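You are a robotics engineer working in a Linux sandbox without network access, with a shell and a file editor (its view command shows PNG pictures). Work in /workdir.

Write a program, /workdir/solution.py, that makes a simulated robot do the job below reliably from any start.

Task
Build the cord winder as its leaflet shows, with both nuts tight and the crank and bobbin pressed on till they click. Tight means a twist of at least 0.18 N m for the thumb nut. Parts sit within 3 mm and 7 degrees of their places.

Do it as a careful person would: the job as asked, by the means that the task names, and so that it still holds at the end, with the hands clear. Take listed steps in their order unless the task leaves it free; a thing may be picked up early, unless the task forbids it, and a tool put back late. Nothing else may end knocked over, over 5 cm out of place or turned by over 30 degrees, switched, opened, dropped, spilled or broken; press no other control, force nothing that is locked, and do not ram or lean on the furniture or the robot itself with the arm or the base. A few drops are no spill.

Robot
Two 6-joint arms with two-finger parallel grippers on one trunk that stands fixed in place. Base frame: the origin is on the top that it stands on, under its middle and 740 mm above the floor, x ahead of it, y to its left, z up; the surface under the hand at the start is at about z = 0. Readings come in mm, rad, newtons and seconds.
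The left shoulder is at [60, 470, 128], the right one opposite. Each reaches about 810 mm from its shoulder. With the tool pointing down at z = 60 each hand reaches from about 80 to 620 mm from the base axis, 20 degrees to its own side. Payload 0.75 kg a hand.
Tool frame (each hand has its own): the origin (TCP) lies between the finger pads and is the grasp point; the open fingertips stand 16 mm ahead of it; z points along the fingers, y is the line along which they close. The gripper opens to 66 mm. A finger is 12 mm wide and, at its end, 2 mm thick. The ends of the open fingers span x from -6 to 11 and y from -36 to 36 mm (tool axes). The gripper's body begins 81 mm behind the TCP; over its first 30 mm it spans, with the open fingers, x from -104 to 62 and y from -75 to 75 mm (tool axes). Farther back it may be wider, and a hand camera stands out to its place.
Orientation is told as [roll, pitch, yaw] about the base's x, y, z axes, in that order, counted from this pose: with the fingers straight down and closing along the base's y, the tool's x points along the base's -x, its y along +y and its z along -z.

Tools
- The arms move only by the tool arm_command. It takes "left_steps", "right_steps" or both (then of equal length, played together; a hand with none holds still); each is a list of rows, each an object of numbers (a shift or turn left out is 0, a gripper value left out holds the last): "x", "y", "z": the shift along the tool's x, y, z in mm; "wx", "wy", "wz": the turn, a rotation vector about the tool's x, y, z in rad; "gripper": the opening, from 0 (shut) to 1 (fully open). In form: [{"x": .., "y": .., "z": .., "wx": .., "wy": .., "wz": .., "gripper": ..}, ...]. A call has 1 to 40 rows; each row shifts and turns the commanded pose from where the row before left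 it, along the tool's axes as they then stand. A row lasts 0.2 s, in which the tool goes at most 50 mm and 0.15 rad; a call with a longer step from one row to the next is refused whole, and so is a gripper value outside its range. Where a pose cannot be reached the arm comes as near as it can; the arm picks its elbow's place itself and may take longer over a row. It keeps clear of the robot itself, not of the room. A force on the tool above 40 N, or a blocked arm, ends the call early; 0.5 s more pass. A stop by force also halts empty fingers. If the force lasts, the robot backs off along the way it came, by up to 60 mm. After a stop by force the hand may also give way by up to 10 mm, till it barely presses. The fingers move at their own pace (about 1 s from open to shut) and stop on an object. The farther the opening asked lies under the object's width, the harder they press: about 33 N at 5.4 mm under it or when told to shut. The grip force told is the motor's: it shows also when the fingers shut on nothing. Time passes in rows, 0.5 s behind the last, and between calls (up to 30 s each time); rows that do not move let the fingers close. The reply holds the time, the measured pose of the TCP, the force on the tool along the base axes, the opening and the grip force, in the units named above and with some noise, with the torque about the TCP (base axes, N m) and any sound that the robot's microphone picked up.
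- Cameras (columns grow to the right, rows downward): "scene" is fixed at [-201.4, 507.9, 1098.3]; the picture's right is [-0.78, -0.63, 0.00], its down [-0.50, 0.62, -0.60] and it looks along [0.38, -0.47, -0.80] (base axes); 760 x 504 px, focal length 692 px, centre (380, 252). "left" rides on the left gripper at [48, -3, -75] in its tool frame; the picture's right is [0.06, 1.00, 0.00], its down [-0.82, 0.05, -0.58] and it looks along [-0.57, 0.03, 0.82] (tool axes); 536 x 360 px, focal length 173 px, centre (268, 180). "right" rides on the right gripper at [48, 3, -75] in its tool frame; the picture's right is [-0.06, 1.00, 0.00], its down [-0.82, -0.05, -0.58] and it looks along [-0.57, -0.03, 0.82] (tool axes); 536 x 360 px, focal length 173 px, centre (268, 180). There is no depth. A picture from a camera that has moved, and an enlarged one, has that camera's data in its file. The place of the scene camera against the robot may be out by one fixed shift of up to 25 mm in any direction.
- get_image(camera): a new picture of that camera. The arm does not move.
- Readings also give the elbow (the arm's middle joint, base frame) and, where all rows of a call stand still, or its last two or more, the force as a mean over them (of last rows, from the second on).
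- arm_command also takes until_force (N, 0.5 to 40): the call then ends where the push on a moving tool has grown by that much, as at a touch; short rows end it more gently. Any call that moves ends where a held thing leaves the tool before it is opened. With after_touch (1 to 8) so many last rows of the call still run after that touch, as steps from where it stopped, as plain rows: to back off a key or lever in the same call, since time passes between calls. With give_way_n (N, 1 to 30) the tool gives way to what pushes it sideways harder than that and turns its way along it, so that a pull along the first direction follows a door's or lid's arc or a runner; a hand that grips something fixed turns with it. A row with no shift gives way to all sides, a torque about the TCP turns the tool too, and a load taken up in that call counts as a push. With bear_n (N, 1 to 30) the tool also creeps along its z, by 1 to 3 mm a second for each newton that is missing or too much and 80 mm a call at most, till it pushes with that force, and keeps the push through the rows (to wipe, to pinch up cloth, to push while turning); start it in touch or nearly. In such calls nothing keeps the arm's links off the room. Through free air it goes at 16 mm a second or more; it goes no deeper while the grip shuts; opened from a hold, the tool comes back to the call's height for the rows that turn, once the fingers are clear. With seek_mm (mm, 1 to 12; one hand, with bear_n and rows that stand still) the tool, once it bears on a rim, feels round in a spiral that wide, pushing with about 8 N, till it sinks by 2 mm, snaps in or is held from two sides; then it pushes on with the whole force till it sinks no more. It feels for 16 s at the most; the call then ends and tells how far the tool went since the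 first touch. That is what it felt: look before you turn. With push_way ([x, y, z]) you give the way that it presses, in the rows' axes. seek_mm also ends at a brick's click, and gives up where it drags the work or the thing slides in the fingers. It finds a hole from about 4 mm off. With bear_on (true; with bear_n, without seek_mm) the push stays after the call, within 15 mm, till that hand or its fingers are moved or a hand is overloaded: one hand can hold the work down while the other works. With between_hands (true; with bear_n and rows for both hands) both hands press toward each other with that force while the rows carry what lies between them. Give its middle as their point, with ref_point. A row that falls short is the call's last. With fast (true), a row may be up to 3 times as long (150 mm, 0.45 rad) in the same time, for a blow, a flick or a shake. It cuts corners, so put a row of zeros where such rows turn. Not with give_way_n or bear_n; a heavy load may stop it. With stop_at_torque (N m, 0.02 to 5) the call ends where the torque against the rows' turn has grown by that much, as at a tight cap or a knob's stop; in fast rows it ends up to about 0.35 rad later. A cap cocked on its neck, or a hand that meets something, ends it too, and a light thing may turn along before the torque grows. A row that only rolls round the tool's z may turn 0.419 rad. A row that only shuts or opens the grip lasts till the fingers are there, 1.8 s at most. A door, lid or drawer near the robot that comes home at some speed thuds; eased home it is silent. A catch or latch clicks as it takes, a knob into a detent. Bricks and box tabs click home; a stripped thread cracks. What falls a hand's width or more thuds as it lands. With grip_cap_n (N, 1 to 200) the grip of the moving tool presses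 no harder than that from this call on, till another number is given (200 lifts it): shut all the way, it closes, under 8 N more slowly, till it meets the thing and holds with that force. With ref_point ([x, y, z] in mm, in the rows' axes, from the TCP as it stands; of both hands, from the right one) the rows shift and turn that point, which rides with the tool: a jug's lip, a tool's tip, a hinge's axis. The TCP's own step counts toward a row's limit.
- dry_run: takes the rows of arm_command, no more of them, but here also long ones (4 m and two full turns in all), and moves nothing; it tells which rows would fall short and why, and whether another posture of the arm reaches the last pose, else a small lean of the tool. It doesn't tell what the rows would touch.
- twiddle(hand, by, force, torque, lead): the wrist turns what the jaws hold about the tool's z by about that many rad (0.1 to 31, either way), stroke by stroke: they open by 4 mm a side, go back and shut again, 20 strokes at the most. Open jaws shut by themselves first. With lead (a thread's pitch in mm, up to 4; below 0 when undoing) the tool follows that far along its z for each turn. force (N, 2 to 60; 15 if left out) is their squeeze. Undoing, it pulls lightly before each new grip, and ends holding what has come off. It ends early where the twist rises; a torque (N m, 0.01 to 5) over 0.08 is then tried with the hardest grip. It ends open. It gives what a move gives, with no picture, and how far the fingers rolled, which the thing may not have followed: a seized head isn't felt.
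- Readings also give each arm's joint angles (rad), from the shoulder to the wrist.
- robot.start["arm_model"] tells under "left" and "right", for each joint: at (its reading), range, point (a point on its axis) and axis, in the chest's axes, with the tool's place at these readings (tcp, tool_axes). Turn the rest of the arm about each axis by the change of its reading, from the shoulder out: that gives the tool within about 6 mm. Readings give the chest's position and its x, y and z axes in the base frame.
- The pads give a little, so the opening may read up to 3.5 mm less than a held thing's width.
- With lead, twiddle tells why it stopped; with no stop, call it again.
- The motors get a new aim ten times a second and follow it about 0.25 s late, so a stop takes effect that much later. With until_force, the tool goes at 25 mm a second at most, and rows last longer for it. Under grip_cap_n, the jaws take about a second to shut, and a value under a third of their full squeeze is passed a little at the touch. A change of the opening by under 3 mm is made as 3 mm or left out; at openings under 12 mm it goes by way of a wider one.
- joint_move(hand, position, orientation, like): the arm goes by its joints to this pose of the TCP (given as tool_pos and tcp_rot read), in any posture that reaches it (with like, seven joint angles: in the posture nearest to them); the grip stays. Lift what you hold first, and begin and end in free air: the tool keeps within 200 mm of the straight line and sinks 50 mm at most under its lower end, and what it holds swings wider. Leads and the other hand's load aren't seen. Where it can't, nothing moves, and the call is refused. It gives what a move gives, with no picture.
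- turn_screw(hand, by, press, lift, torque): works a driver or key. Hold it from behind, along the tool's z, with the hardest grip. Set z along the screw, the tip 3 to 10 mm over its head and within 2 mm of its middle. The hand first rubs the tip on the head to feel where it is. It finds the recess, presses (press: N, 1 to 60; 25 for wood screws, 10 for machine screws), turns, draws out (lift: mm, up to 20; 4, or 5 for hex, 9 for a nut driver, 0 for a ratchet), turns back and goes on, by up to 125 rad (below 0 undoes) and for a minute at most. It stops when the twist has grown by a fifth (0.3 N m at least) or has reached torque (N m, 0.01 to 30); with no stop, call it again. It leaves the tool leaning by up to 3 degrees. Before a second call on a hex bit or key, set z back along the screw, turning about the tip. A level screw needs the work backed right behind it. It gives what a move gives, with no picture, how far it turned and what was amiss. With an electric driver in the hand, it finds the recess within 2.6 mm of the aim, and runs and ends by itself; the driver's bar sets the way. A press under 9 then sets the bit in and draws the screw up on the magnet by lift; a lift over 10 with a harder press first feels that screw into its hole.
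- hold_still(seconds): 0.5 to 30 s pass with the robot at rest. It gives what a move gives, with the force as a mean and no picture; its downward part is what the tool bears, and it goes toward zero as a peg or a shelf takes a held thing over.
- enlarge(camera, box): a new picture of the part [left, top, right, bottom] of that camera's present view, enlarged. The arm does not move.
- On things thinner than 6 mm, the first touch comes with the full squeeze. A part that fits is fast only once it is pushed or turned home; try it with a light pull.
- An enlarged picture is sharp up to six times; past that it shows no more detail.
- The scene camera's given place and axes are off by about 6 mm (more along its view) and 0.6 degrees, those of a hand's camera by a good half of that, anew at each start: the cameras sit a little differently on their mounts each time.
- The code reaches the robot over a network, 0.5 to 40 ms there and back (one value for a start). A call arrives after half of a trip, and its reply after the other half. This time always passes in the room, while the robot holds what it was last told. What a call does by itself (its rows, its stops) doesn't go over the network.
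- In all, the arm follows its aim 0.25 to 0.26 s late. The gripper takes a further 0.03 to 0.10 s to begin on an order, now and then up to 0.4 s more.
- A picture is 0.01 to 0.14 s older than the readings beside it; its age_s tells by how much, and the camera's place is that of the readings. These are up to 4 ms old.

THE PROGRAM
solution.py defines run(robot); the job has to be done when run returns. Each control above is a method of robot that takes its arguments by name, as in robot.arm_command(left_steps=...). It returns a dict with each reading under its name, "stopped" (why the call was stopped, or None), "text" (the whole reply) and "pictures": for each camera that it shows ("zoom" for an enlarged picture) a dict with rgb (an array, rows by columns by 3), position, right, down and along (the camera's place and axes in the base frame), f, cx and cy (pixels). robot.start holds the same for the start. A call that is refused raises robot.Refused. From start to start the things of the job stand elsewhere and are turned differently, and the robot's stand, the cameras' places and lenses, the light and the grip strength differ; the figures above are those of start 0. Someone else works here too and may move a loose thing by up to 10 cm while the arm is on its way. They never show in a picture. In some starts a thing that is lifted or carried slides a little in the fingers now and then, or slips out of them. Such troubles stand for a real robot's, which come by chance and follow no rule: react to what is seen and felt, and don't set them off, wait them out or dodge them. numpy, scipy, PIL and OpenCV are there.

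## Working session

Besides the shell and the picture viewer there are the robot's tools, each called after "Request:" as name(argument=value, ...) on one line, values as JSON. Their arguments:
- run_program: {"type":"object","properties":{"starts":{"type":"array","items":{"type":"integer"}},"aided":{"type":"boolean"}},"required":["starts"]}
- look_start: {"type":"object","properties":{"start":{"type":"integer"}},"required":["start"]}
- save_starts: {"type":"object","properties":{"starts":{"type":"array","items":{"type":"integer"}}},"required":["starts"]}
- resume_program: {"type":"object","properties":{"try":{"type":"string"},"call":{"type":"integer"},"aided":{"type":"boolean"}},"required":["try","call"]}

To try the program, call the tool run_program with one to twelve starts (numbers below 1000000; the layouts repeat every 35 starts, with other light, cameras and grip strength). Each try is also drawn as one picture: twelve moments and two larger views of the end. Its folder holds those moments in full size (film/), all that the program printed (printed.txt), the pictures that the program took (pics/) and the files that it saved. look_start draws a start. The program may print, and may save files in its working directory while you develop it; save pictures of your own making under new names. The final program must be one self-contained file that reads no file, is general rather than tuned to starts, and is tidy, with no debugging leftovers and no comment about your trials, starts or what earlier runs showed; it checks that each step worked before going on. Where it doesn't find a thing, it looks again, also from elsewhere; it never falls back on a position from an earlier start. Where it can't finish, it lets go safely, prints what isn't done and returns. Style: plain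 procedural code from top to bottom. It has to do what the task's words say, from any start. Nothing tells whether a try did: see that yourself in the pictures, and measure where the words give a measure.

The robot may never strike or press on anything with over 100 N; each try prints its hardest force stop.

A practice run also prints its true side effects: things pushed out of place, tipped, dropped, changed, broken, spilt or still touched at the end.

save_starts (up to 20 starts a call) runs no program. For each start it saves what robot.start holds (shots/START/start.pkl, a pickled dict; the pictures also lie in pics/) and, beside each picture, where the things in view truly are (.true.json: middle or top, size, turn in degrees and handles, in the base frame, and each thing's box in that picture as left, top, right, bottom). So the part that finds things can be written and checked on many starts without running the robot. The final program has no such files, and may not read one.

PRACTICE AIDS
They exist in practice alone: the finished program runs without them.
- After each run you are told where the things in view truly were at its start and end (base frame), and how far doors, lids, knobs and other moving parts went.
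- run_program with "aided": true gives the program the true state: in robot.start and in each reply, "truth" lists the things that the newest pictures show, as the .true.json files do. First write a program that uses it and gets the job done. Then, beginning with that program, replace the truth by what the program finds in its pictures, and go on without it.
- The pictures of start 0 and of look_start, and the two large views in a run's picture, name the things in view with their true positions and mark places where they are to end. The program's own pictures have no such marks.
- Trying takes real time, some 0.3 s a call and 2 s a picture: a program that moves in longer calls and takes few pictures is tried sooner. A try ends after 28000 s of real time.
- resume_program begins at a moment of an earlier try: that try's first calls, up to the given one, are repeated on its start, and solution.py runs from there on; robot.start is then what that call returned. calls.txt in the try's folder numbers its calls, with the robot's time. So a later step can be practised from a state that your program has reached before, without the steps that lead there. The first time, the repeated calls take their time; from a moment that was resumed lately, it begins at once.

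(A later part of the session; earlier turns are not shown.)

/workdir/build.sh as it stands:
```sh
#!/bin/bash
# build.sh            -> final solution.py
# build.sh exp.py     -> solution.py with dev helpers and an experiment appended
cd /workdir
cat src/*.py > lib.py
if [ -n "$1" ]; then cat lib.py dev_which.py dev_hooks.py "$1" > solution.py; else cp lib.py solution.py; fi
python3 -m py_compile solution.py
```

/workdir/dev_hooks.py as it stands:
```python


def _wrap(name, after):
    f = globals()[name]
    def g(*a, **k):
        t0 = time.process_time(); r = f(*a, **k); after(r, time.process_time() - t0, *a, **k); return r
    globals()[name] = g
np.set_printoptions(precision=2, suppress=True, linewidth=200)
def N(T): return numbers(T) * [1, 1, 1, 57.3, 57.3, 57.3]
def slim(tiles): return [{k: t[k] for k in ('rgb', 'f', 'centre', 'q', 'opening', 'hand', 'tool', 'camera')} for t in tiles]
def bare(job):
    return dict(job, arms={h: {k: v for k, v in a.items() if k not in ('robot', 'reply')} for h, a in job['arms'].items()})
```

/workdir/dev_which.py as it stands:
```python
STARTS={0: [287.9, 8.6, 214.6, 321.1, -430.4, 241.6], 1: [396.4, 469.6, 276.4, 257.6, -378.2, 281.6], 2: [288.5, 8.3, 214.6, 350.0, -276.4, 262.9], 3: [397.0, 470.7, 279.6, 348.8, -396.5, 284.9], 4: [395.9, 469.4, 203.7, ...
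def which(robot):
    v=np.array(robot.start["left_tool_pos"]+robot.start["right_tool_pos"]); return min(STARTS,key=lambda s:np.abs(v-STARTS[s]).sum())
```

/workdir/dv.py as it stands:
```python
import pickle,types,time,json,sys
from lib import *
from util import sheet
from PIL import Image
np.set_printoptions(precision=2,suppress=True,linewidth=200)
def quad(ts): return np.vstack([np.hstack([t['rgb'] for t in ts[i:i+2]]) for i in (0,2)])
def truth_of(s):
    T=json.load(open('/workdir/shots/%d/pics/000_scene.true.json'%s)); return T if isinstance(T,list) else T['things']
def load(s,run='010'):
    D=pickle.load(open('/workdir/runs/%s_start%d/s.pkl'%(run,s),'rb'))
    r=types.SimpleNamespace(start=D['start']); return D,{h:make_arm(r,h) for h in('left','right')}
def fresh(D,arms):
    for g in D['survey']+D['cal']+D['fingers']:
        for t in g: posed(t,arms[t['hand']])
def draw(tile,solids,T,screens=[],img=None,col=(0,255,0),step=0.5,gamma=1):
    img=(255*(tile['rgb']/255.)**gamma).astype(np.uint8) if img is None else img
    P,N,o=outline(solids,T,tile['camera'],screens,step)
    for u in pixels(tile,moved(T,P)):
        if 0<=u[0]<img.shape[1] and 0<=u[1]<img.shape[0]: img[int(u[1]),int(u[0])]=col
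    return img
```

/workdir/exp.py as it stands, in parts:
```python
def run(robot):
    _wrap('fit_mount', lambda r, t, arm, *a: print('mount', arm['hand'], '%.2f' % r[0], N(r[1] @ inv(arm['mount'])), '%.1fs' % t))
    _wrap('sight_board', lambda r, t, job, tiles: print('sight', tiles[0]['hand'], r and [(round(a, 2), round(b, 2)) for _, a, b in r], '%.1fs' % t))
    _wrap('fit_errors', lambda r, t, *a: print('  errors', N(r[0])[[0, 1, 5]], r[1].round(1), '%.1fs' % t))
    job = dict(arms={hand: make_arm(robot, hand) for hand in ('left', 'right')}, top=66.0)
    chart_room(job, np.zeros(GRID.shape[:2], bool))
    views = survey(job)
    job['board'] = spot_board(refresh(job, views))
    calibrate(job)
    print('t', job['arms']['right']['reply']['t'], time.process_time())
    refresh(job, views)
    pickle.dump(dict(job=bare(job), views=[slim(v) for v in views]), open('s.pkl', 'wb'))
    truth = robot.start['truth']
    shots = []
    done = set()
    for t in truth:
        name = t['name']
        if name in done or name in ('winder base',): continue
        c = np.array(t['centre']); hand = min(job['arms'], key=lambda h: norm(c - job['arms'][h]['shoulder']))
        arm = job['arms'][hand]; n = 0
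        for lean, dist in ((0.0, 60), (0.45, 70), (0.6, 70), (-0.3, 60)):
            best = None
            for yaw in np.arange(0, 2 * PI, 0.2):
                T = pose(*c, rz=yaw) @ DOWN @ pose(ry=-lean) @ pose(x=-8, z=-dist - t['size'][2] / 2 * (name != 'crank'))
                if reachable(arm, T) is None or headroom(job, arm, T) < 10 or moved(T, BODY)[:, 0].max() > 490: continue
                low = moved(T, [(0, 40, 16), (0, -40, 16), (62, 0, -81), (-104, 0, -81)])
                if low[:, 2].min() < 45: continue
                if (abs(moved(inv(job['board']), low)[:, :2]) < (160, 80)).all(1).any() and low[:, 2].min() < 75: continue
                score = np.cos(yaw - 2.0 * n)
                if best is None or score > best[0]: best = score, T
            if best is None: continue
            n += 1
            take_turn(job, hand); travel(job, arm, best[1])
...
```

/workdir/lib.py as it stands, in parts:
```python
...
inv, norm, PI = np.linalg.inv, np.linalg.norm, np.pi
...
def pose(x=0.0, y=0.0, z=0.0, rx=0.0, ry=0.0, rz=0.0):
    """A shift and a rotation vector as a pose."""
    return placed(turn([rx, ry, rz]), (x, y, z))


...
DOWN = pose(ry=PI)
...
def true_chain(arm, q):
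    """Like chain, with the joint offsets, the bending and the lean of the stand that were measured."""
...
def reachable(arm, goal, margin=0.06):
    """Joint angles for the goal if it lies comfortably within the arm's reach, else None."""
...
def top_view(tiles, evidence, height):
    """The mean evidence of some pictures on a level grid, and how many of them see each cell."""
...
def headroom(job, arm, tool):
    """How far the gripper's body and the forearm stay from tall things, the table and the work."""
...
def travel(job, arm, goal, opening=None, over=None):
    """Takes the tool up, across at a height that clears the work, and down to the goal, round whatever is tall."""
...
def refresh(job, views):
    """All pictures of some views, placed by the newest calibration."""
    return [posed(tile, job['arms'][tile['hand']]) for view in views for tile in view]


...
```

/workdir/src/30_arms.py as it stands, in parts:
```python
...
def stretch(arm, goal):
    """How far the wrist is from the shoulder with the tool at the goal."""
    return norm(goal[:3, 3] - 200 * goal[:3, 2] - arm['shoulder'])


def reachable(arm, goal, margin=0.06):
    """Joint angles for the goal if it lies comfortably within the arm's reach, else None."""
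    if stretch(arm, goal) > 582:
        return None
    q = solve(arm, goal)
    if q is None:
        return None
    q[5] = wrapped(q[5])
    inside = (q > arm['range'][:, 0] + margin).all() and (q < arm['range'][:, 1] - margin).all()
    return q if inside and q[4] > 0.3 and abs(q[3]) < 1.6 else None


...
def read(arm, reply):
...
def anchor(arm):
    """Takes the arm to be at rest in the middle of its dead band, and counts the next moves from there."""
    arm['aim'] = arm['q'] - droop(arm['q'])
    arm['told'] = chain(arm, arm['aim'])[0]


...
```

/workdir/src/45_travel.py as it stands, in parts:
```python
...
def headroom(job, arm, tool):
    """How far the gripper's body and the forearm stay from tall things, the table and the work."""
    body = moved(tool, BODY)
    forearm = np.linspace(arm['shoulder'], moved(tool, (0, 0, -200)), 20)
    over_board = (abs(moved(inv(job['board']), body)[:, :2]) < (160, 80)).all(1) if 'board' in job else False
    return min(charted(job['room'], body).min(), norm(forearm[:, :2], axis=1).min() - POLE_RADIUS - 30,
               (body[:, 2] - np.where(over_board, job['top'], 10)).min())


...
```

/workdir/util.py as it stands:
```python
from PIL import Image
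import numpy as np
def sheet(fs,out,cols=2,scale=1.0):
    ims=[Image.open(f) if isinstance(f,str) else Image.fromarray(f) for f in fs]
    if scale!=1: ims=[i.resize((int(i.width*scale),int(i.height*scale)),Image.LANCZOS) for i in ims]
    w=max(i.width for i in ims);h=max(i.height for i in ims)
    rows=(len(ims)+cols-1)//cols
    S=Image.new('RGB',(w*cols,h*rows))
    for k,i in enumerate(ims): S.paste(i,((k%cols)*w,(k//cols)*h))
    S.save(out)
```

Request:
run_program(starts=[2], aided=true)

```text
start 2: the program crashed; ended at 15 s after 10 calls; force stops 0; side effects: none; picture: runs/011_start2/film.png
truly, at the start (base frame, mm): winder base middle [284.0, -79.0, 33.0], turned 86.0 degrees; white bush middle [64.0, -330.0, 4.0], turned -68.0 degrees; white bush middle [69.0, -129.0, 4.0], turned 162.0 degrees; white bush middle [394.0, -274.0, 4.0], turned -113.0 degrees; large gear middle [255.0, 254.0, 27.0], turned -5.0 degrees; medium gear middle [323.0, 117.0, 9.0], turned -89.0 degrees; small gear middle [448.0, 153.0, 28.0], turned 24.0 degrees; black pillar middle [90.0, -292.0, 13.0], turned -150.0 degrees; black pillar middle [329.0, -438.0, 13.0], turned -58.0 degrees; gear cover middle [409.0, -79.0, 15.0], turned -87.0 degrees; cord spool middle [255.0, -264.0, 25.0], turned 95.0 degrees; cord guide middle [264.0, 166.0, 28.0], turned -69.0 degrees; thumb nut middle [178.0, -108.0, 7.0], turned -108.0 degrees; thumb nut middle [156.0, -334.0, 7.0], turned -126.0 degrees; crank middle [203.0, 134.0, 10.0], turned -20.0 degrees; empty bobbin middle [372.0, -364.0, 15.0], turned 176.0 degrees
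truly, at the end (base frame, mm): winder base middle [284.0, -79.0, 33.0], turned 86.0 degrees; white bush middle [64.0, -330.0, 4.0], turned -68.0 degrees; white bush middle [69.0, -129.0, 4.0], turned 162.0 degrees; white bush middle [394.0, -274.0, 4.0], turned -113.0 degrees; large gear middle [255.0, 254.0, 27.0], turned -5.0 degrees; medium gear middle [323.0, 117.0, 9.0], turned -89.0 degrees; small gear middle [448.0, 153.0, 28.0], turned 24.0 degrees; black pillar middle [90.0, -292.0, 13.0], turned -150.0 degrees; black pillar middle [329.0, -438.0, 13.0], turned -58.0 degrees; gear cover middle [409.0, -79.0, 15.0], turned -87.0 degrees; cord spool middle [255.0, -264.0, 25.0], turned 95.0 degrees; cord guide middle [264.0, 166.0, 28.0], turned -69.0 degrees; thumb nut middle [178.0, -108.0, 7.0], turned -108.0 degrees; thumb nut middle [156.0, -334.0, 7.0], turned -126.0 degrees; crank middle [203.0, 134.0, 10.0], turned -20.0 degrees; empty bobbin middle [372.0, -364.0, 15.0], turned 176.0 degrees
Traceback (most recent call last):
  File "solution.py", line 841, in run
    views = survey(job)
  File "solution.py", line 757, in survey
    support, mount = fit_mount(arm, snap(arm, FINGER_VIEWS))
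                     ~~~~~~~~~^^^^^^^^^^^^^^^^^^^^^^^^^^^^^^
  File "solution.py", line 826, in g
    t0 = time.process_time(); r = f(*a, **k); after(r, time.process_time() - t0, *a, **k); return r
         ^^^^
NameError: name 'time' is not defined. Did you forget to import 'time'?
```

```bash
cd /workdir && sed -i '1i import pickle, time\nfrom PIL import Image' dev_hooks.py && ./build.sh exp.py && python3 -m pyflakes solution.py 2>&1 | head
```

```text
python3.13: No module named pyflakes
```

Request:
run_program(starts=[2], aided=true)

```text
start 2: the program crashed; ended at 161 s after 112 calls; force stops 0; side effects: none; picture: runs/012_start2/film.png
truly, at the start (base frame, mm): winder base middle [284.0, -79.0, 33.0], turned 86.0 degrees; white bush middle [64.0, -330.0, 4.0], turned -68.0 degrees; white bush middle [69.0, -129.0, 4.0], turned 162.0 degrees; white bush middle [394.0, -274.0, 4.0], turned -113.0 degrees; large gear middle [255.0, 254.0, 27.0], turned -5.0 degrees; medium gear middle [323.0, 117.0, 9.0], turned -89.0 degrees; small gear middle [448.0, 153.0, 28.0], turned 24.0 degrees; black pillar middle [90.0, -292.0, 13.0], turned -150.0 degrees; black pillar middle [329.0, -438.0, 13.0], turned -58.0 degrees; gear cover middle [409.0, -79.0, 15.0], turned -87.0 degrees; cord spool middle [255.0, -264.0, 25.0], turned 95.0 degrees; cord guide middle [264.0, 166.0, 28.0], turned -69.0 degrees; thumb nut middle [178.0, -108.0, 7.0], turned -108.0 degrees; thumb nut middle [156.0, -334.0, 7.0], turned -126.0 degrees; crank middle [203.0, 134.0, 10.0], turned -20.0 degrees; empty bobbin middle [372.0, -364.0, 15.0], turned 176.0 degrees
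truly, at the end (base frame, mm): winder base middle [284.0, -79.0, 33.0], turned 86.0 degrees; white bush middle [64.0, -330.0, 4.0], turned -68.0 degrees; white bush middle [69.0, -129.0, 4.0], turned 162.0 degrees; white bush middle [394.0, -274.0, 4.0], turned -113.0 degrees; large gear middle [255.0, 254.0, 27.0], turned -5.0 degrees; medium gear middle [323.0, 117.0, 9.0], turned -89.0 degrees; small gear middle [448.0, 153.0, 28.0], turned 24.0 degrees; black pillar middle [90.0, -292.0, 13.0], turned -150.0 degrees; black pillar middle [329.0, -438.0, 13.0], turned -58.0 degrees; gear cover middle [409.0, -79.0, 15.0], turned -87.0 degrees; cord spool middle [255.0, -264.0, 25.0], turned 95.0 degrees; cord guide middle [264.0, 166.0, 28.0], turned -69.0 degrees; thumb nut middle [178.0, -108.0, 7.0], turned -108.0 degrees; thumb nut middle [156.0, -334.0, 7.0], turned -126.0 degrees; crank middle [203.0, 134.0, 10.0], turned -20.0 degrees; empty bobbin middle [372.0, -364.0, 15.0], turned 176.0 degrees
rrors [290.01 -78.5   86.84] [0.2 0.2] 0.1s
sight left [(np.float64(0.84), np.float64(0.71)), (np.float64(0.84), np.float64(0.24))] 0.3s
  errors [289.23 -77.34  86.93] [0.2 0.3 0.3] 0.2s
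sight left [(np.float64(0.85), np.float64(0.72)), (np.float64(0.84), np.float64(0.34))] 0.3s
  errors [288.78 -77.79  86.69] [0.2 0.3 0.3 0.2] 0.5s
sight left [(np.float64(0.85), np.float64(0.71)), (np.float64(0.84), np.float64(0.22))] 0.3s
  errors [288.86 -77.7   86.66] [0.3 0.3 0.3 0.2 0.2] 0.4s
sight left [(np.float64(0.84), np.float64(0.73)), (np.float64(0.84), np.float64(0.16))] 0.3s
  errors [289.03 -77.48  86.67] [0.3 0.3 0.2 0.3 0.3 0.5] 0.5s
sight right [(np.float64(0.83), np.float64(0.72)), (np.float64(0.83), np.float64(0.3))] 0.3s
  errors [287.55 -78.58  86.52] [0.3 0.3 0.3 0.3 0.3 0.5 0.1] 0.6s
sight right [(np.float64(0.85), np.float64(0.68)), (np.float64(0.85), np.float64(0.29))] 0.3s
  errors [287.73 -78.4   86.49] [0.3 0.3 0.2 0.3 0.2 0.5 0.3 0.3] 0.8s
sight right [(np.float64(0.84), np.float64(0.74)), (np.float64(0.83), np.float64(0.23))] 0.3s
  errors [288.44 -78.05  86.58] [0.3 0.3 0.2 0.3 0.2 0.5 0.5 0.3 0.4] 0.8s
sight right [(np.float64(0.84), np.float64(0.69)), (np.float64(0.83), np.float64(0.25))] 0.5s
  errors [288.34 -78.26  86.6 ] [0.3 0.3 0.3 0.3 0.3 0.5 0.6 0.5 0.4 0.6] 1.3s
sight right [(np.float64(0.84), np.float64(0.73)), (np.float64(0.82), np.float64(0.26))] 0.5s
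  errors [287.1  -79.16  86.54] [0.3 0.3 0.3 0.3 0.3 0.5 0.8 0.6 0.3 0.7 0.6] 1.5s
sight right [(np.float64(0.84), np.float64(0.73)), (np.float64(0.84), np.float64(0.27))] 0.5s
  errors [287.16 -79.15  86.55] [0.3 0.3 0.3 0.3 0.3 0.5 0.9 0.6 0.3 0.6 0.6 0.2] 1.4s
  errors [287.16 -79.15  86.55] [0.3 0.3 0.3 0.3 0.3 0.5 0.9 0.6 0.3 0.6 0.6 0.2] 1.7s
t 153.6 17.612088408
Traceback (most recent call last):
  File "solution.py", line 869, in run
    take_turn(job, hand); travel(job, arm, best[1])
                          ~~~~~~^^^^^^^^^^^^^^^^^^^
  File "solution.py", line 674, in travel
    raise RuntimeError('the %s arm was stopped on its way: %s' % (arm['hand'], arm['reply']['stopped']))
RuntimeError: the right arm was stopped on its way: stopped in row 17 (right hand): the arm was blocked (upper arm on something outside); the commanded pose is now the measured one
```

```bash
cd /workdir && ls runs/012_start2 runs/012_start2/film; tail -3 runs/012_start2/calls.txt | cut -c1-300; head -5 runs/012_start2/printed.txt
```

```text
runs/012_start2:
calls.txt
film
film.png
pics
printed.txt
s.pkl
solution.py

runs/012_start2/film:
00_0s.png
01_12s.png
02_29s.png
03_40s.png
04_52s.png
05_66s.png
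06_86s.png
07_100s.png
08_115s.png
09_129s.png
10_153s.png
11_161s.png
110 153.7 s enlarge
111 153.7 s enlarge
112 161.1 s arm_command
mount right 0.84 [ 2.39 -1.16  1.    0.1   0.23  0.04] 0.2s
mount left 0.87 [-3.17  0.77  4.    0.02  0.02 -0.02] 0.2s
sight left [(np.float64(0.83), np.float64(0.72)), (np.float64(0.83), np.float64(0.16))] 0.4s
  errors [289.79 -77.4   88.24] [0.] 0.1s
sight left [(np.float64(0.84), np.float64(0.67)), (np.float64(0.84), np.float64(0.18))] 0.4s
```

View /workdir/runs/012_start2/film.png

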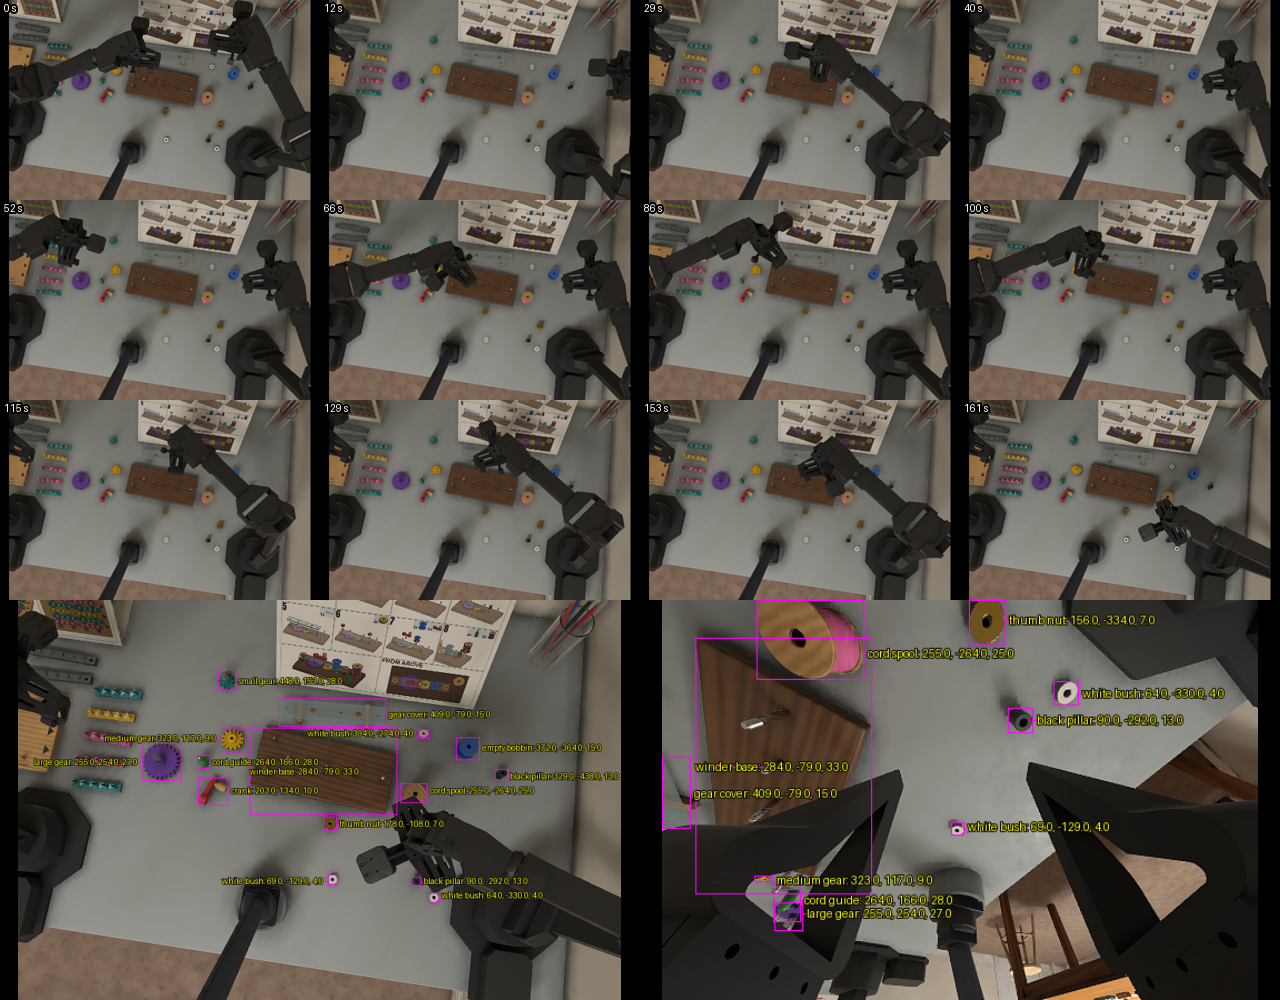

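```bash
cd /workdir && cat >> dv.py <<'EOF'
def load_job(path):
    D=pickle.load(open('/workdir/runs/%s/s.pkl'%path,'rb')); job=D['job']
    tiles=refresh(job,D['views']); return job,D['views'],tiles
def topimg(tiles,h=0):
    im=np.dstack([top_view(tiles,lambda t:t['rgb'][...,c],h)[0] for c in range(3)])
    return np.uint8(np.clip(im,0,255))
def upimg(im): return np.ascontiguousarray(im.swapaxes(0,1)[::-1,::-1])
EOF
cat > t16.py <<'EOF'
from dv import *
job,views,tiles=load_job('012_start2')
arm=job['arms']['right']; c=np.array([64,-330,4.])
best=None
for yaw in np.arange(0,2*PI,0.2):
    T=pose(*c,rz=yaw)@DOWN@pose(x=-8,z=-64)
    if reachable(arm,T) is None or headroom(job,arm,T)<10: continue
    if best is None or np.cos(yaw)>best[0]: best=np.cos(yaw),T
import lib
def fake(arm,path,*a):
    for i,q in enumerate(path):
        el=arm['shoulder']+306*np.array([np.sin(q[1])*np.cos(q[0]),np.sin(q[1])*np.sin(q[0]),np.cos(q[1])])
        if i>10: print(i,q,true_chain(arm,q)[0][:3,3],el)
    return True
lib.follow=fake; travel(job,arm,best[1])
print(arm['points'],arm['at'])
Image.fromarray(upimg(topimg(tiles))).resize((1110,720)).save('pics/a.png')
EOF
python3 t16.py
```

```text
11 [ 1.07 -0.25  2.11  0.09  1.32 -1.51] [ 175.89 -226.66  150.08] [  23.26 -537.04  424.22]
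12 [ 1.09 -0.29  2.16  0.08  1.31 -1.38] [ 165.36 -235.75  145.97] [  19.57 -548.14  421.01]
13 [ 1.12 -0.33  2.21  0.08  1.3  -1.24] [ 154.83 -244.84  141.87] [  16.65 -559.47  417.33]
14 [ 1.15 -0.37  2.25  0.07  1.29 -1.1 ] [ 144.31 -253.93  137.77] [  14.63 -571.05  413.18]
15 [ 1.18 -0.41  2.3   0.07  1.28 -0.96] [ 133.78 -263.02  133.67] [  13.66 -582.85  408.57]
16 [ 1.22 -0.45  2.34  0.06  1.28 -0.82] [ 123.25 -272.12  129.56] [  13.94 -594.86  403.49]
17 [ 1.26 -0.49  2.39  0.05  1.27 -0.67] [ 112.73 -281.21  125.46] [  15.69 -607.    397.96]
18 [ 1.3  -0.53  2.43  0.05  1.27 -0.52] [ 102.2  -290.3   121.36] [  19.19 -619.16  392.  ]
19 [ 1.36 -0.57  2.47  0.04  1.27 -0.36] [  91.68 -299.39  117.26] [  24.75 -631.18  385.67]
20 [ 1.41 -0.61  2.5   0.04  1.27 -0.19] [  81.15 -308.48  113.15] [  32.72 -642.79  379.04]
21 [ 1.48 -0.65  2.54  0.03  1.27 -0.02] [  70.62 -317.57  109.05] [  43.47 -653.59  372.23]
22 [ 1.52 -0.66  2.56  0.03  1.27  0.07] [  65.36 -322.12  107.  ] [  49.99 -658.52  368.8 ]
23 [ 1.52 -0.65  2.58  0.03  1.23  0.07] [  65.36 -322.12   97.25] [  50.22 -654.79  371.68]
24 [ 1.52 -0.61  2.63  0.03  1.14  0.07] [  65.36 -322.12   77.75] [  50.77 -645.43  378.52]
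25 [ 1.52 -0.59  2.66  0.03  1.09  0.07] [  65.36 -322.12   68.  ] [  51.1  -639.68  382.46]
[[  60.  -470.1   79.9]
 [  60.  -470.1  127.9]
 [ 104.6 -440.3  429. ]
 [ 269.9 -330.   451.4]
 [ 352.6 -274.8  462.7]
 [ 351.2 -275.6  357.9]] [ 0.59 -0.02  1.48  0.    1.7   0.58]
```

View /workdir/pics/a.png

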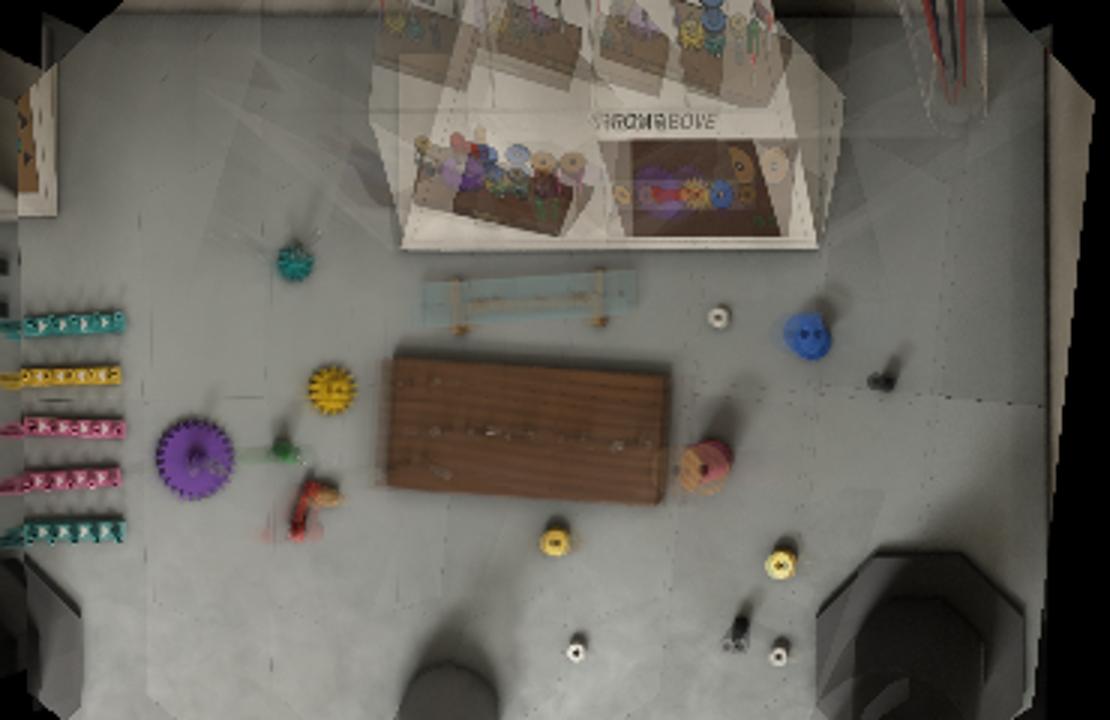

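```bash
cd /workdir && cat > t17.py <<'EOF'
from dv import *
ims=[]
for s in (6,11,14,15):
    D,_=load(s); arms,B=pickle.load(open('cal_%d.pkl'%s,'rb')); fresh(D,arms)
    ims.append(upimg(topimg([t for g in D['survey'] for t in g])))
sheet(ims,'pics/a.png',2,1.6)
EOF
python3 t17.py
```

```text
(no output)
```

View /workdir/pics/a.png

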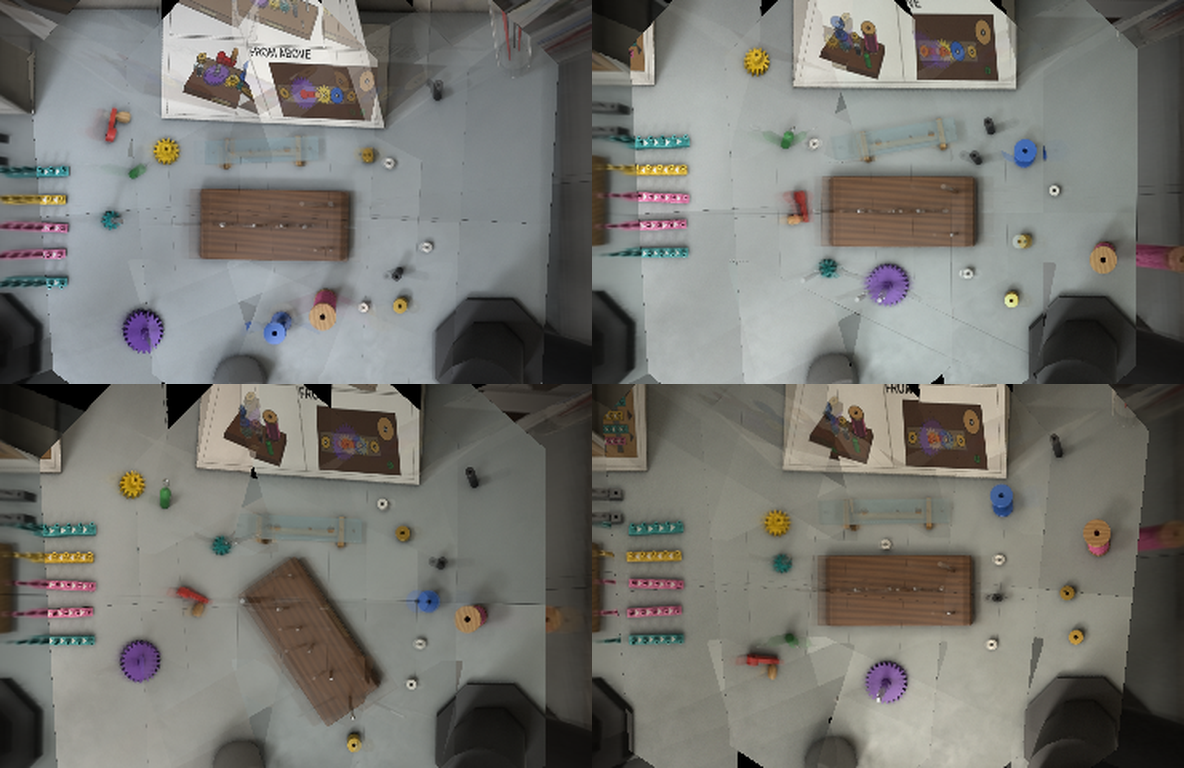

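```bash
cd /workdir && python3 - <<'EOF'
p='/workdir/src/30_arms.py'; s=open(p).read()
s=s.replace('''def reachable(arm, goal, margin=0.06):
    """Joint angles for the goal if it lies comfortably within the arm's reach, else None."""
    if stretch(arm, goal) > 582:
        return None''','''def elbow_room(arm, goal):
    """How much farther the elbow may swing out past the arm's base, where a wall may stand."""
    out = goal[:3, 3] - 200 * goal[:3, 2] - arm['shoulder']
    upper = np.arctan2(norm(out[:2]), out[2]) - np.arccos(min(norm(out) / 606, 1)) - 0.2
    return 105 - 300 * np.sin(upper) * out[1] / norm(out[:2]) * np.sign(arm['shoulder'][1])


def reachable(arm, goal, margin=0.06):
    """Joint angles for the goal if it lies comfortably within the arm's reach, else None."""
    if stretch(arm, goal) > 582 or elbow_room(arm, goal) < 15:
        return None''')
open(p,'w').write(s)
p='/workdir/src/45_travel.py'; s=open(p).read()
s=s.replace("(body[:, 2] - np.where(over_board, job['top'], 10)).min())","(body[:, 2] - np.where(over_board, job['top'], 10)).min(), elbow_room(arm, tool))")
s=s.replace('"""How far the gripper\'s body and the forearm stay','"""How far the gripper\'s body and the arm stay')
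open(p,'w').write(s)
p='/workdir/exp.py'; s=open(p).read()
a=s.index("    _wrap('fit_mount'"); b=s.index("    truth = robot.start['truth']")
s=s[:a]+'''    job = pickle.load(open('/workdir/runs/012_start2/s.pkl', 'rb'))['job']
    for a in job['arms'].values():
        a['robot'] = robot; read(a, robot.hold_still(seconds=0.5)); anchor(a)
    import json
    truth = json.load(open('/workdir/shots/2/pics/000_scene.true.json'))
    if not isinstance(truth, list): truth = truth['things']
'''+s[b:].replace("    truth = robot.start['truth']\n","").replace("max() > 490","max() > 470")
open(p,'w').write(s)
EOF
./build.sh exp.py; sed -n 105,111p runs/012_start2/calls.txt
```

```text
105 145.3 s enlarge
106 145.3 s enlarge
107 152.6 s arm_command
108 153.6 s hold_still
109 153.6 s enlarge
110 153.7 s enlarge
111 153.7 s enlarge
```

Request:
resume_program(try="runs/012_start2", call=111)

```text
start 2: the program ran to its end; ended at 523 s after 128 calls; force stops 0; side effects: none; picture: runs/013_start2/film.png
truly, at the start (base frame, mm): winder base middle [284.0, -79.0, 33.0], turned 86.0 degrees; white bush middle [64.0, -330.0, 4.0], turned -68.0 degrees; white bush middle [69.0, -129.0, 4.0], turned 162.0 degrees; white bush middle [394.0, -274.0, 4.0], turned -113.0 degrees; large gear middle [255.0, 254.0, 27.0], turned -5.0 degrees; medium gear middle [323.0, 117.0, 9.0], turned -89.0 degrees; small gear middle [448.0, 153.0, 28.0], turned 24.0 degrees; black pillar middle [90.0, -292.0, 13.0], turned -150.0 degrees; black pillar middle [329.0, -438.0, 13.0], turned -58.0 degrees; gear cover middle [409.0, -79.0, 15.0], turned -87.0 degrees; cord spool middle [255.0, -264.0, 25.0], turned 95.0 degrees; cord guide middle [264.0, 166.0, 28.0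], turned -69.0 degrees; thumb nut middle [178.0, -108.0, 7.0], turned -108.0 degrees; thumb nut middle [156.0, -334.0, 7.0], turned -126.0 degrees; crank middle [203.0, 134.0, 10.0], turned -20.0 degrees; empty bobbin middle [372.0, -364.0, 15.0], turned 176.0 degrees
truly, at the end (base frame, mm): winder base middle [284.0, -79.0, 33.0], turned 86.0 degrees; white bush middle [64.0, -330.0, 4.0], turned -68.0 degrees; white bush middle [69.0, -129.0, 4.0], turned 162.0 degrees; white bush middle [394.0, -274.0, 4.0], turned -113.0 degrees; large gear middle [255.0, 254.0, 27.0], turned -5.0 degrees; medium gear middle [323.0, 117.0, 9.0], turned -89.0 degrees; small gear middle [448.0, 153.0, 28.0], turned 24.0 degrees; black pillar middle [90.0, -292.0, 13.0], turned -150.0 degrees; black pillar middle [329.0, -438.0, 13.0], turned -58.0 degrees; gear cover middle [409.0, -79.0, 15.0], turned -87.0 degrees; cord spool middle [255.0, -264.0, 25.0], turned 95.0 degrees; cord guide middle [264.0, 166.0, 28.0], turned -69.0 degrees; thumb nut middle [178.0, -108.0, 7.0], turned -108.0 degrees; thumb nut middle [156.0, -334.0, 7.0], turned -126.0 degrees; crank middle [203.0, 134.0, 10.0], turned -20.0 degrees; empty bobbin middle [372.0, -364.0, 15.0], turned 176.0 degrees
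white bush 3
large gear 4
medium gear 4
small gear 2
black pillar 3
gear cover 0
cord spool 4
cord guide 4
thumb nut 3
crank 4
empty bobbin 4
```

```bash
cd /workdir && python3 -c "
from dv import *
S=pickle.load(open('runs/013_start2/shots.pkl','rb'))
print([(i,s['name'],s['lean']) for i,s in enumerate(S)])
sheet([s['tiles'][0]['rgb'] for s in S if s['lean']>0.4],'pics/a.png',4,0.7)"
```

```text
[(0, 'white bush', 0.45), (1, 'white bush', 0.6), (2, 'white bush', -0.3), (3, 'large gear', 0.0), (4, 'large gear', 0.45), (5, 'large gear', 0.6), (6, 'large gear', -0.3), (7, 'medium gear', 0.0), (8, 'medium gear', 0.45), (9, 'medium gear', 0.6), (10, 'medium gear', -0.3), (11, 'small gear', 0.6), (12, 'small gear', -0.3), (13, 'black pillar', 0.45), (14, 'black pillar', 0.6), (15, 'black pillar', -0.3), (16, 'cord spool', 0.0), (17, 'cord spool', 0.45), (18, 'cord spool', 0.6), (19, 'cord spool', -0.3), (20, 'cord guide', 0.0), (21, 'cord guide', 0.45), (22, 'cord guide', 0.6), (23, 'cord guide', -0.3), (24, 'thumb nut', 0.45), (25, 'thumb nut', 0.6), (26, 'thumb nut', -0.3), (27, 'crank', 0.0), (28, 'crank', 0.45), (29, 'crank', 0.6), (30, 'crank', -0.3), (31, 'empty bobbin', 0.0), (32, 'empty bobbin', 0.45), (33, 'empty bobbin', 0.6), (34, 'empty bobbin', -0.3)]
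```

View /workdir/pics/a.png

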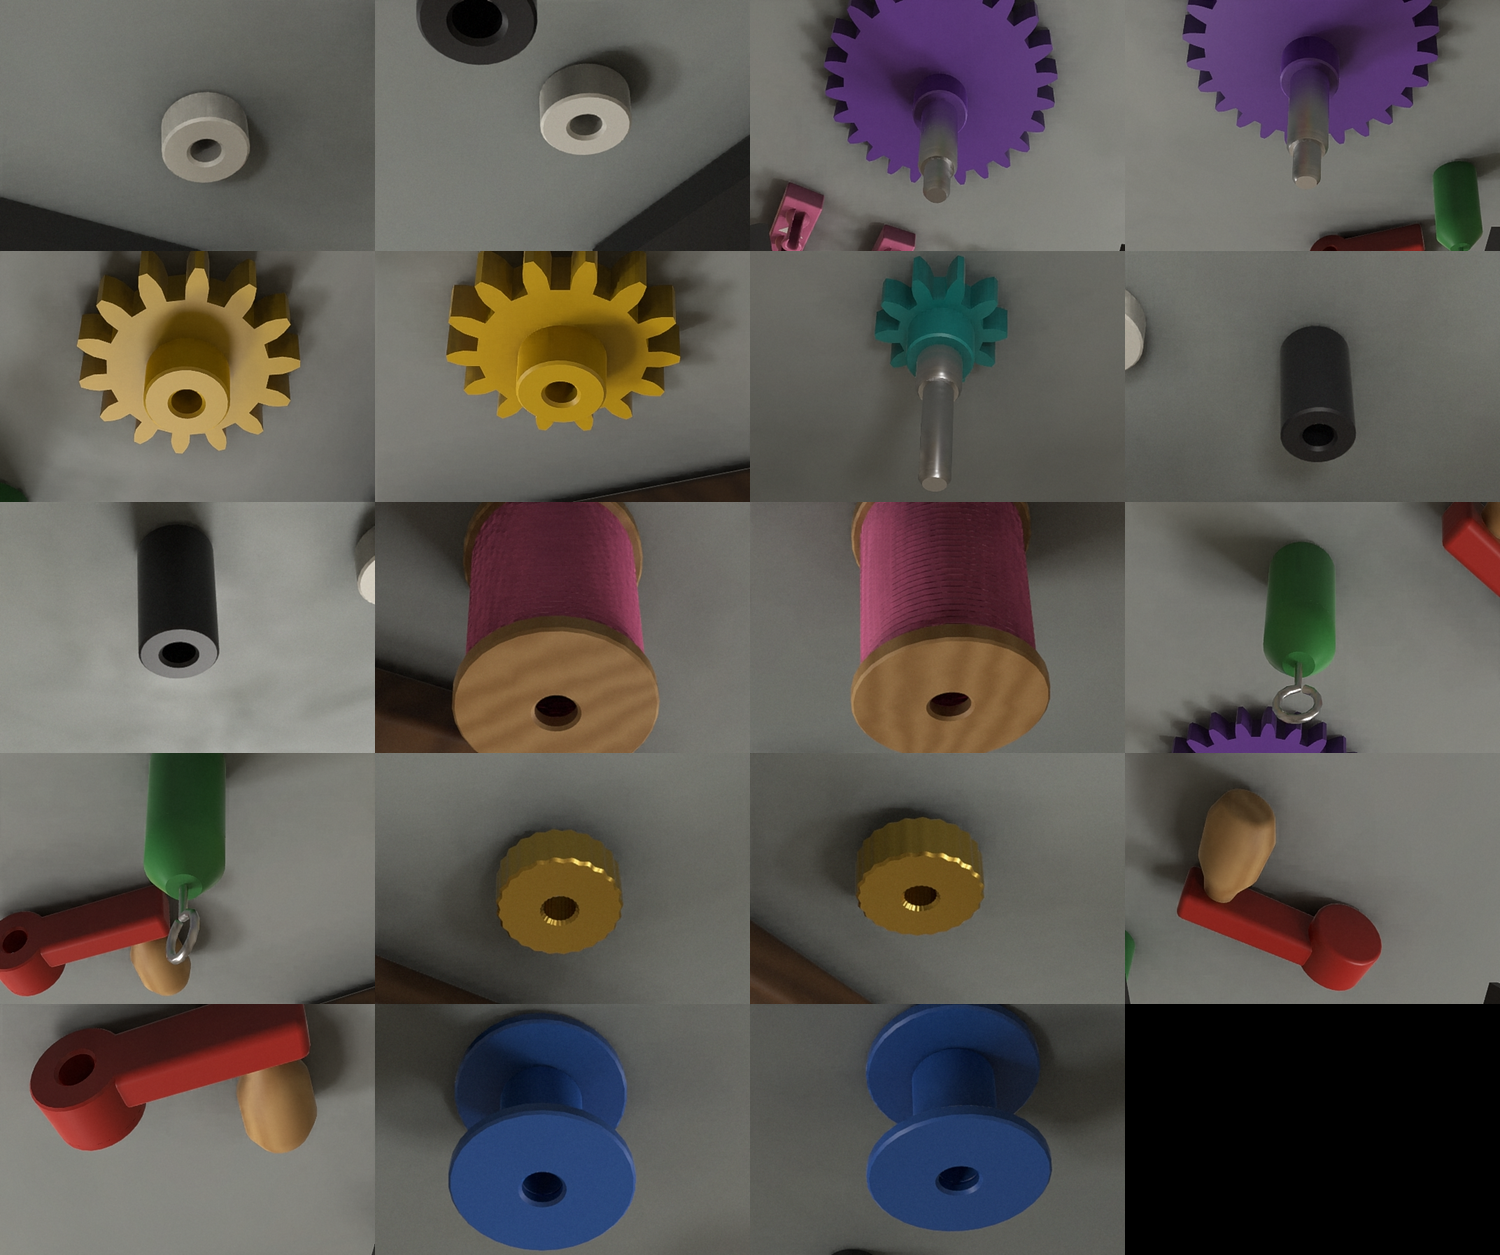

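```bash
cd /workdir && grep -n "^def \|\"\"\"" dev_geo.py; sed -n '/^def solid/,/^def [a-z_]*(/p' dev_geo.py | head -20; sed -n '/^def outline/,/^def edges/p' dev_geo.py; python3 -c "
import pickle
d=pickle.load(open('runs/004_start0/crank0.pkl','rb')); print(type(d), d.keys() if hasattr(d,'keys') else [ (x.keys() if hasattr(x,'keys') else type(x)) for x in d])"
```

```text
7:def frame(R=np.eye(3), p=(0,0,0)):
9:def turn(v): return Rotation.from_rotvec(v).as_matrix()
10:def twist(v): return frame(turn(v[3:]),v[:3])
11:def flat(x,y,z=0,yaw=0): return frame(turn([0,0,yaw]),(x,y,z))
12:def moved(T,P): return np.asarray(P,float)@T[:3,:3].T+T[:3,3]
15:def tool_of(r,h): return frame(Rotation.from_euler('xyz',r[h+'_tcp_rot']).as_matrix()@DOWN,r[h+'_tool_pos'])
16:def cam_of(p):
19:def lathe(profile,x=0,y=0,n=48):
22:def drum(r,z0,z1,c=0.0,x=0,y=0):
24:def block(x0,x1,y0,y1,z0,z1,r=0.0):
27:def solid(P,paint):
29:def pix(tile,Pc): return Pc[:,:2]/np.maximum(Pc[:,2:],1e-3)*tile['f']+[tile['cx'],tile['cy']]
30:def crossing(s,eye,rays,margin):
35:def contour(s,eye,step):
50:def outline(solids,pose,cam,others,step):
67:def in_tile(tile,M,o,border):
73:def profile(img,u,n,offs,side=0):
76:def edges(tile,u,n,reach):
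87:def fingers_at(tool,opening,margin=1.0):
89:def finger(s):
94:def draw(tile,M,o,col=(0,255,0),img=None):
99:def fit(solids,pose,cam,tiles,others,sig,reaches=(12,6,3),step=1.0,prior=None):
123:def tint(tile,white=None):
134:def painted(tile,paint):
137:def slide(solids,pose,cam,tile,others,paint,span,gap=2):
147:def chain(m):
152:def forward(ch,q):
157:def gap(A,B): return np.r_[B[:3,3]-A[:3,3],Rotation.from_matrix(B[:3,:3]@A[:3,:3].T).as_rotvec()]
158:def inverse(ch,T,q):
def solid(P,paint):
    return dict(points=P,planes=np.unique(ConvexHull(P).equations.round(4),axis=0),paint=paint,mid=P.mean(0),size=np.linalg.norm(P-P.mean(0),axis=1).max())
def pix(tile,Pc): return Pc[:,:2]/np.maximum(Pc[:,2:],1e-3)*tile['f']+[tile['cx'],tile['cy']]
def outline(solids,pose,cam,others,step):
    eye=moved(inv(pose),cam[:3,3])
    parts=[contour(s,eye,step) for s in solids]
    X=np.vstack([p[0] for p in parts]); N=np.vstack([p[1] for p in parts])
    own=np.concatenate([np.full(len(p[0]),k) for k,p in enumerate(parts)])
    idx=[np.concatenate([p[2][m] for p in parts]) for m in range(3)]
    paint=np.array([s['paint'] for s in solids])[own]
    keep=np.ones(len(X),bool)
    for sol,T,margin in [(solids,pose,0.15)]+others:
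        M=inv(T)@pose; e=moved(M,eye); rays=moved(M,X)-e; L=np.linalg.norm(rays,axis=1)
        for k,s in enumerate(sol):
            near=keep&(np.linalg.norm(np.cross(rays,s['mid']-e),axis=1)<(s['size']+2*margin)*L)
            if sol is solids: near&=own!=k
            if near.any():
                t0,t1=crossing(s,e,rays[near],margin)
                keep[near]=~((t0<t1)&(t1>0)&((t0<1)|(paint[near]==s['paint'])))
    return dict(X=X[keep],N=N[keep],own=own[keep],paint=paint[keep],i=idx[0][keep],j=idx[1][keep],w=idx[2][keep])
def in_tile(tile,M,o,border):
    Pc=moved(M,o['X']); u=pix(tile,Pc); Nc=o['N']@M[:3,:3].T
    n=Nc[:,:2]/np.linalg.norm(Nc[:,:2],axis=1)[:,None]
    h,w=tile['rgb'].shape[:2]
    ok=(Pc[:,2]>10)&(u[:,0]>border)&(u[:,1]>border)&(u[:,0]<w-border)&(u[:,1]<h-border)
    return np.flatnonzero(ok),u[ok],n[ok]
def profile(img,u,n,offs,side=0):
    p=u[:,None]+n[:,None]*offs[None,:,None]+side*np.c_[-n[:,1],n[:,0]][:,None]-0.5
    return cv2.remap(img,p.astype(np.float32),None,cv2.INTER_LINEAR,borderMode=cv2.BORDER_REPLICATE)
def edges(tile,u,n,reach):
<class 'dict'> dict_keys(['position', 'right', 'down', 'along', 'f', 'cx', 'cy', 'age_s'])
```

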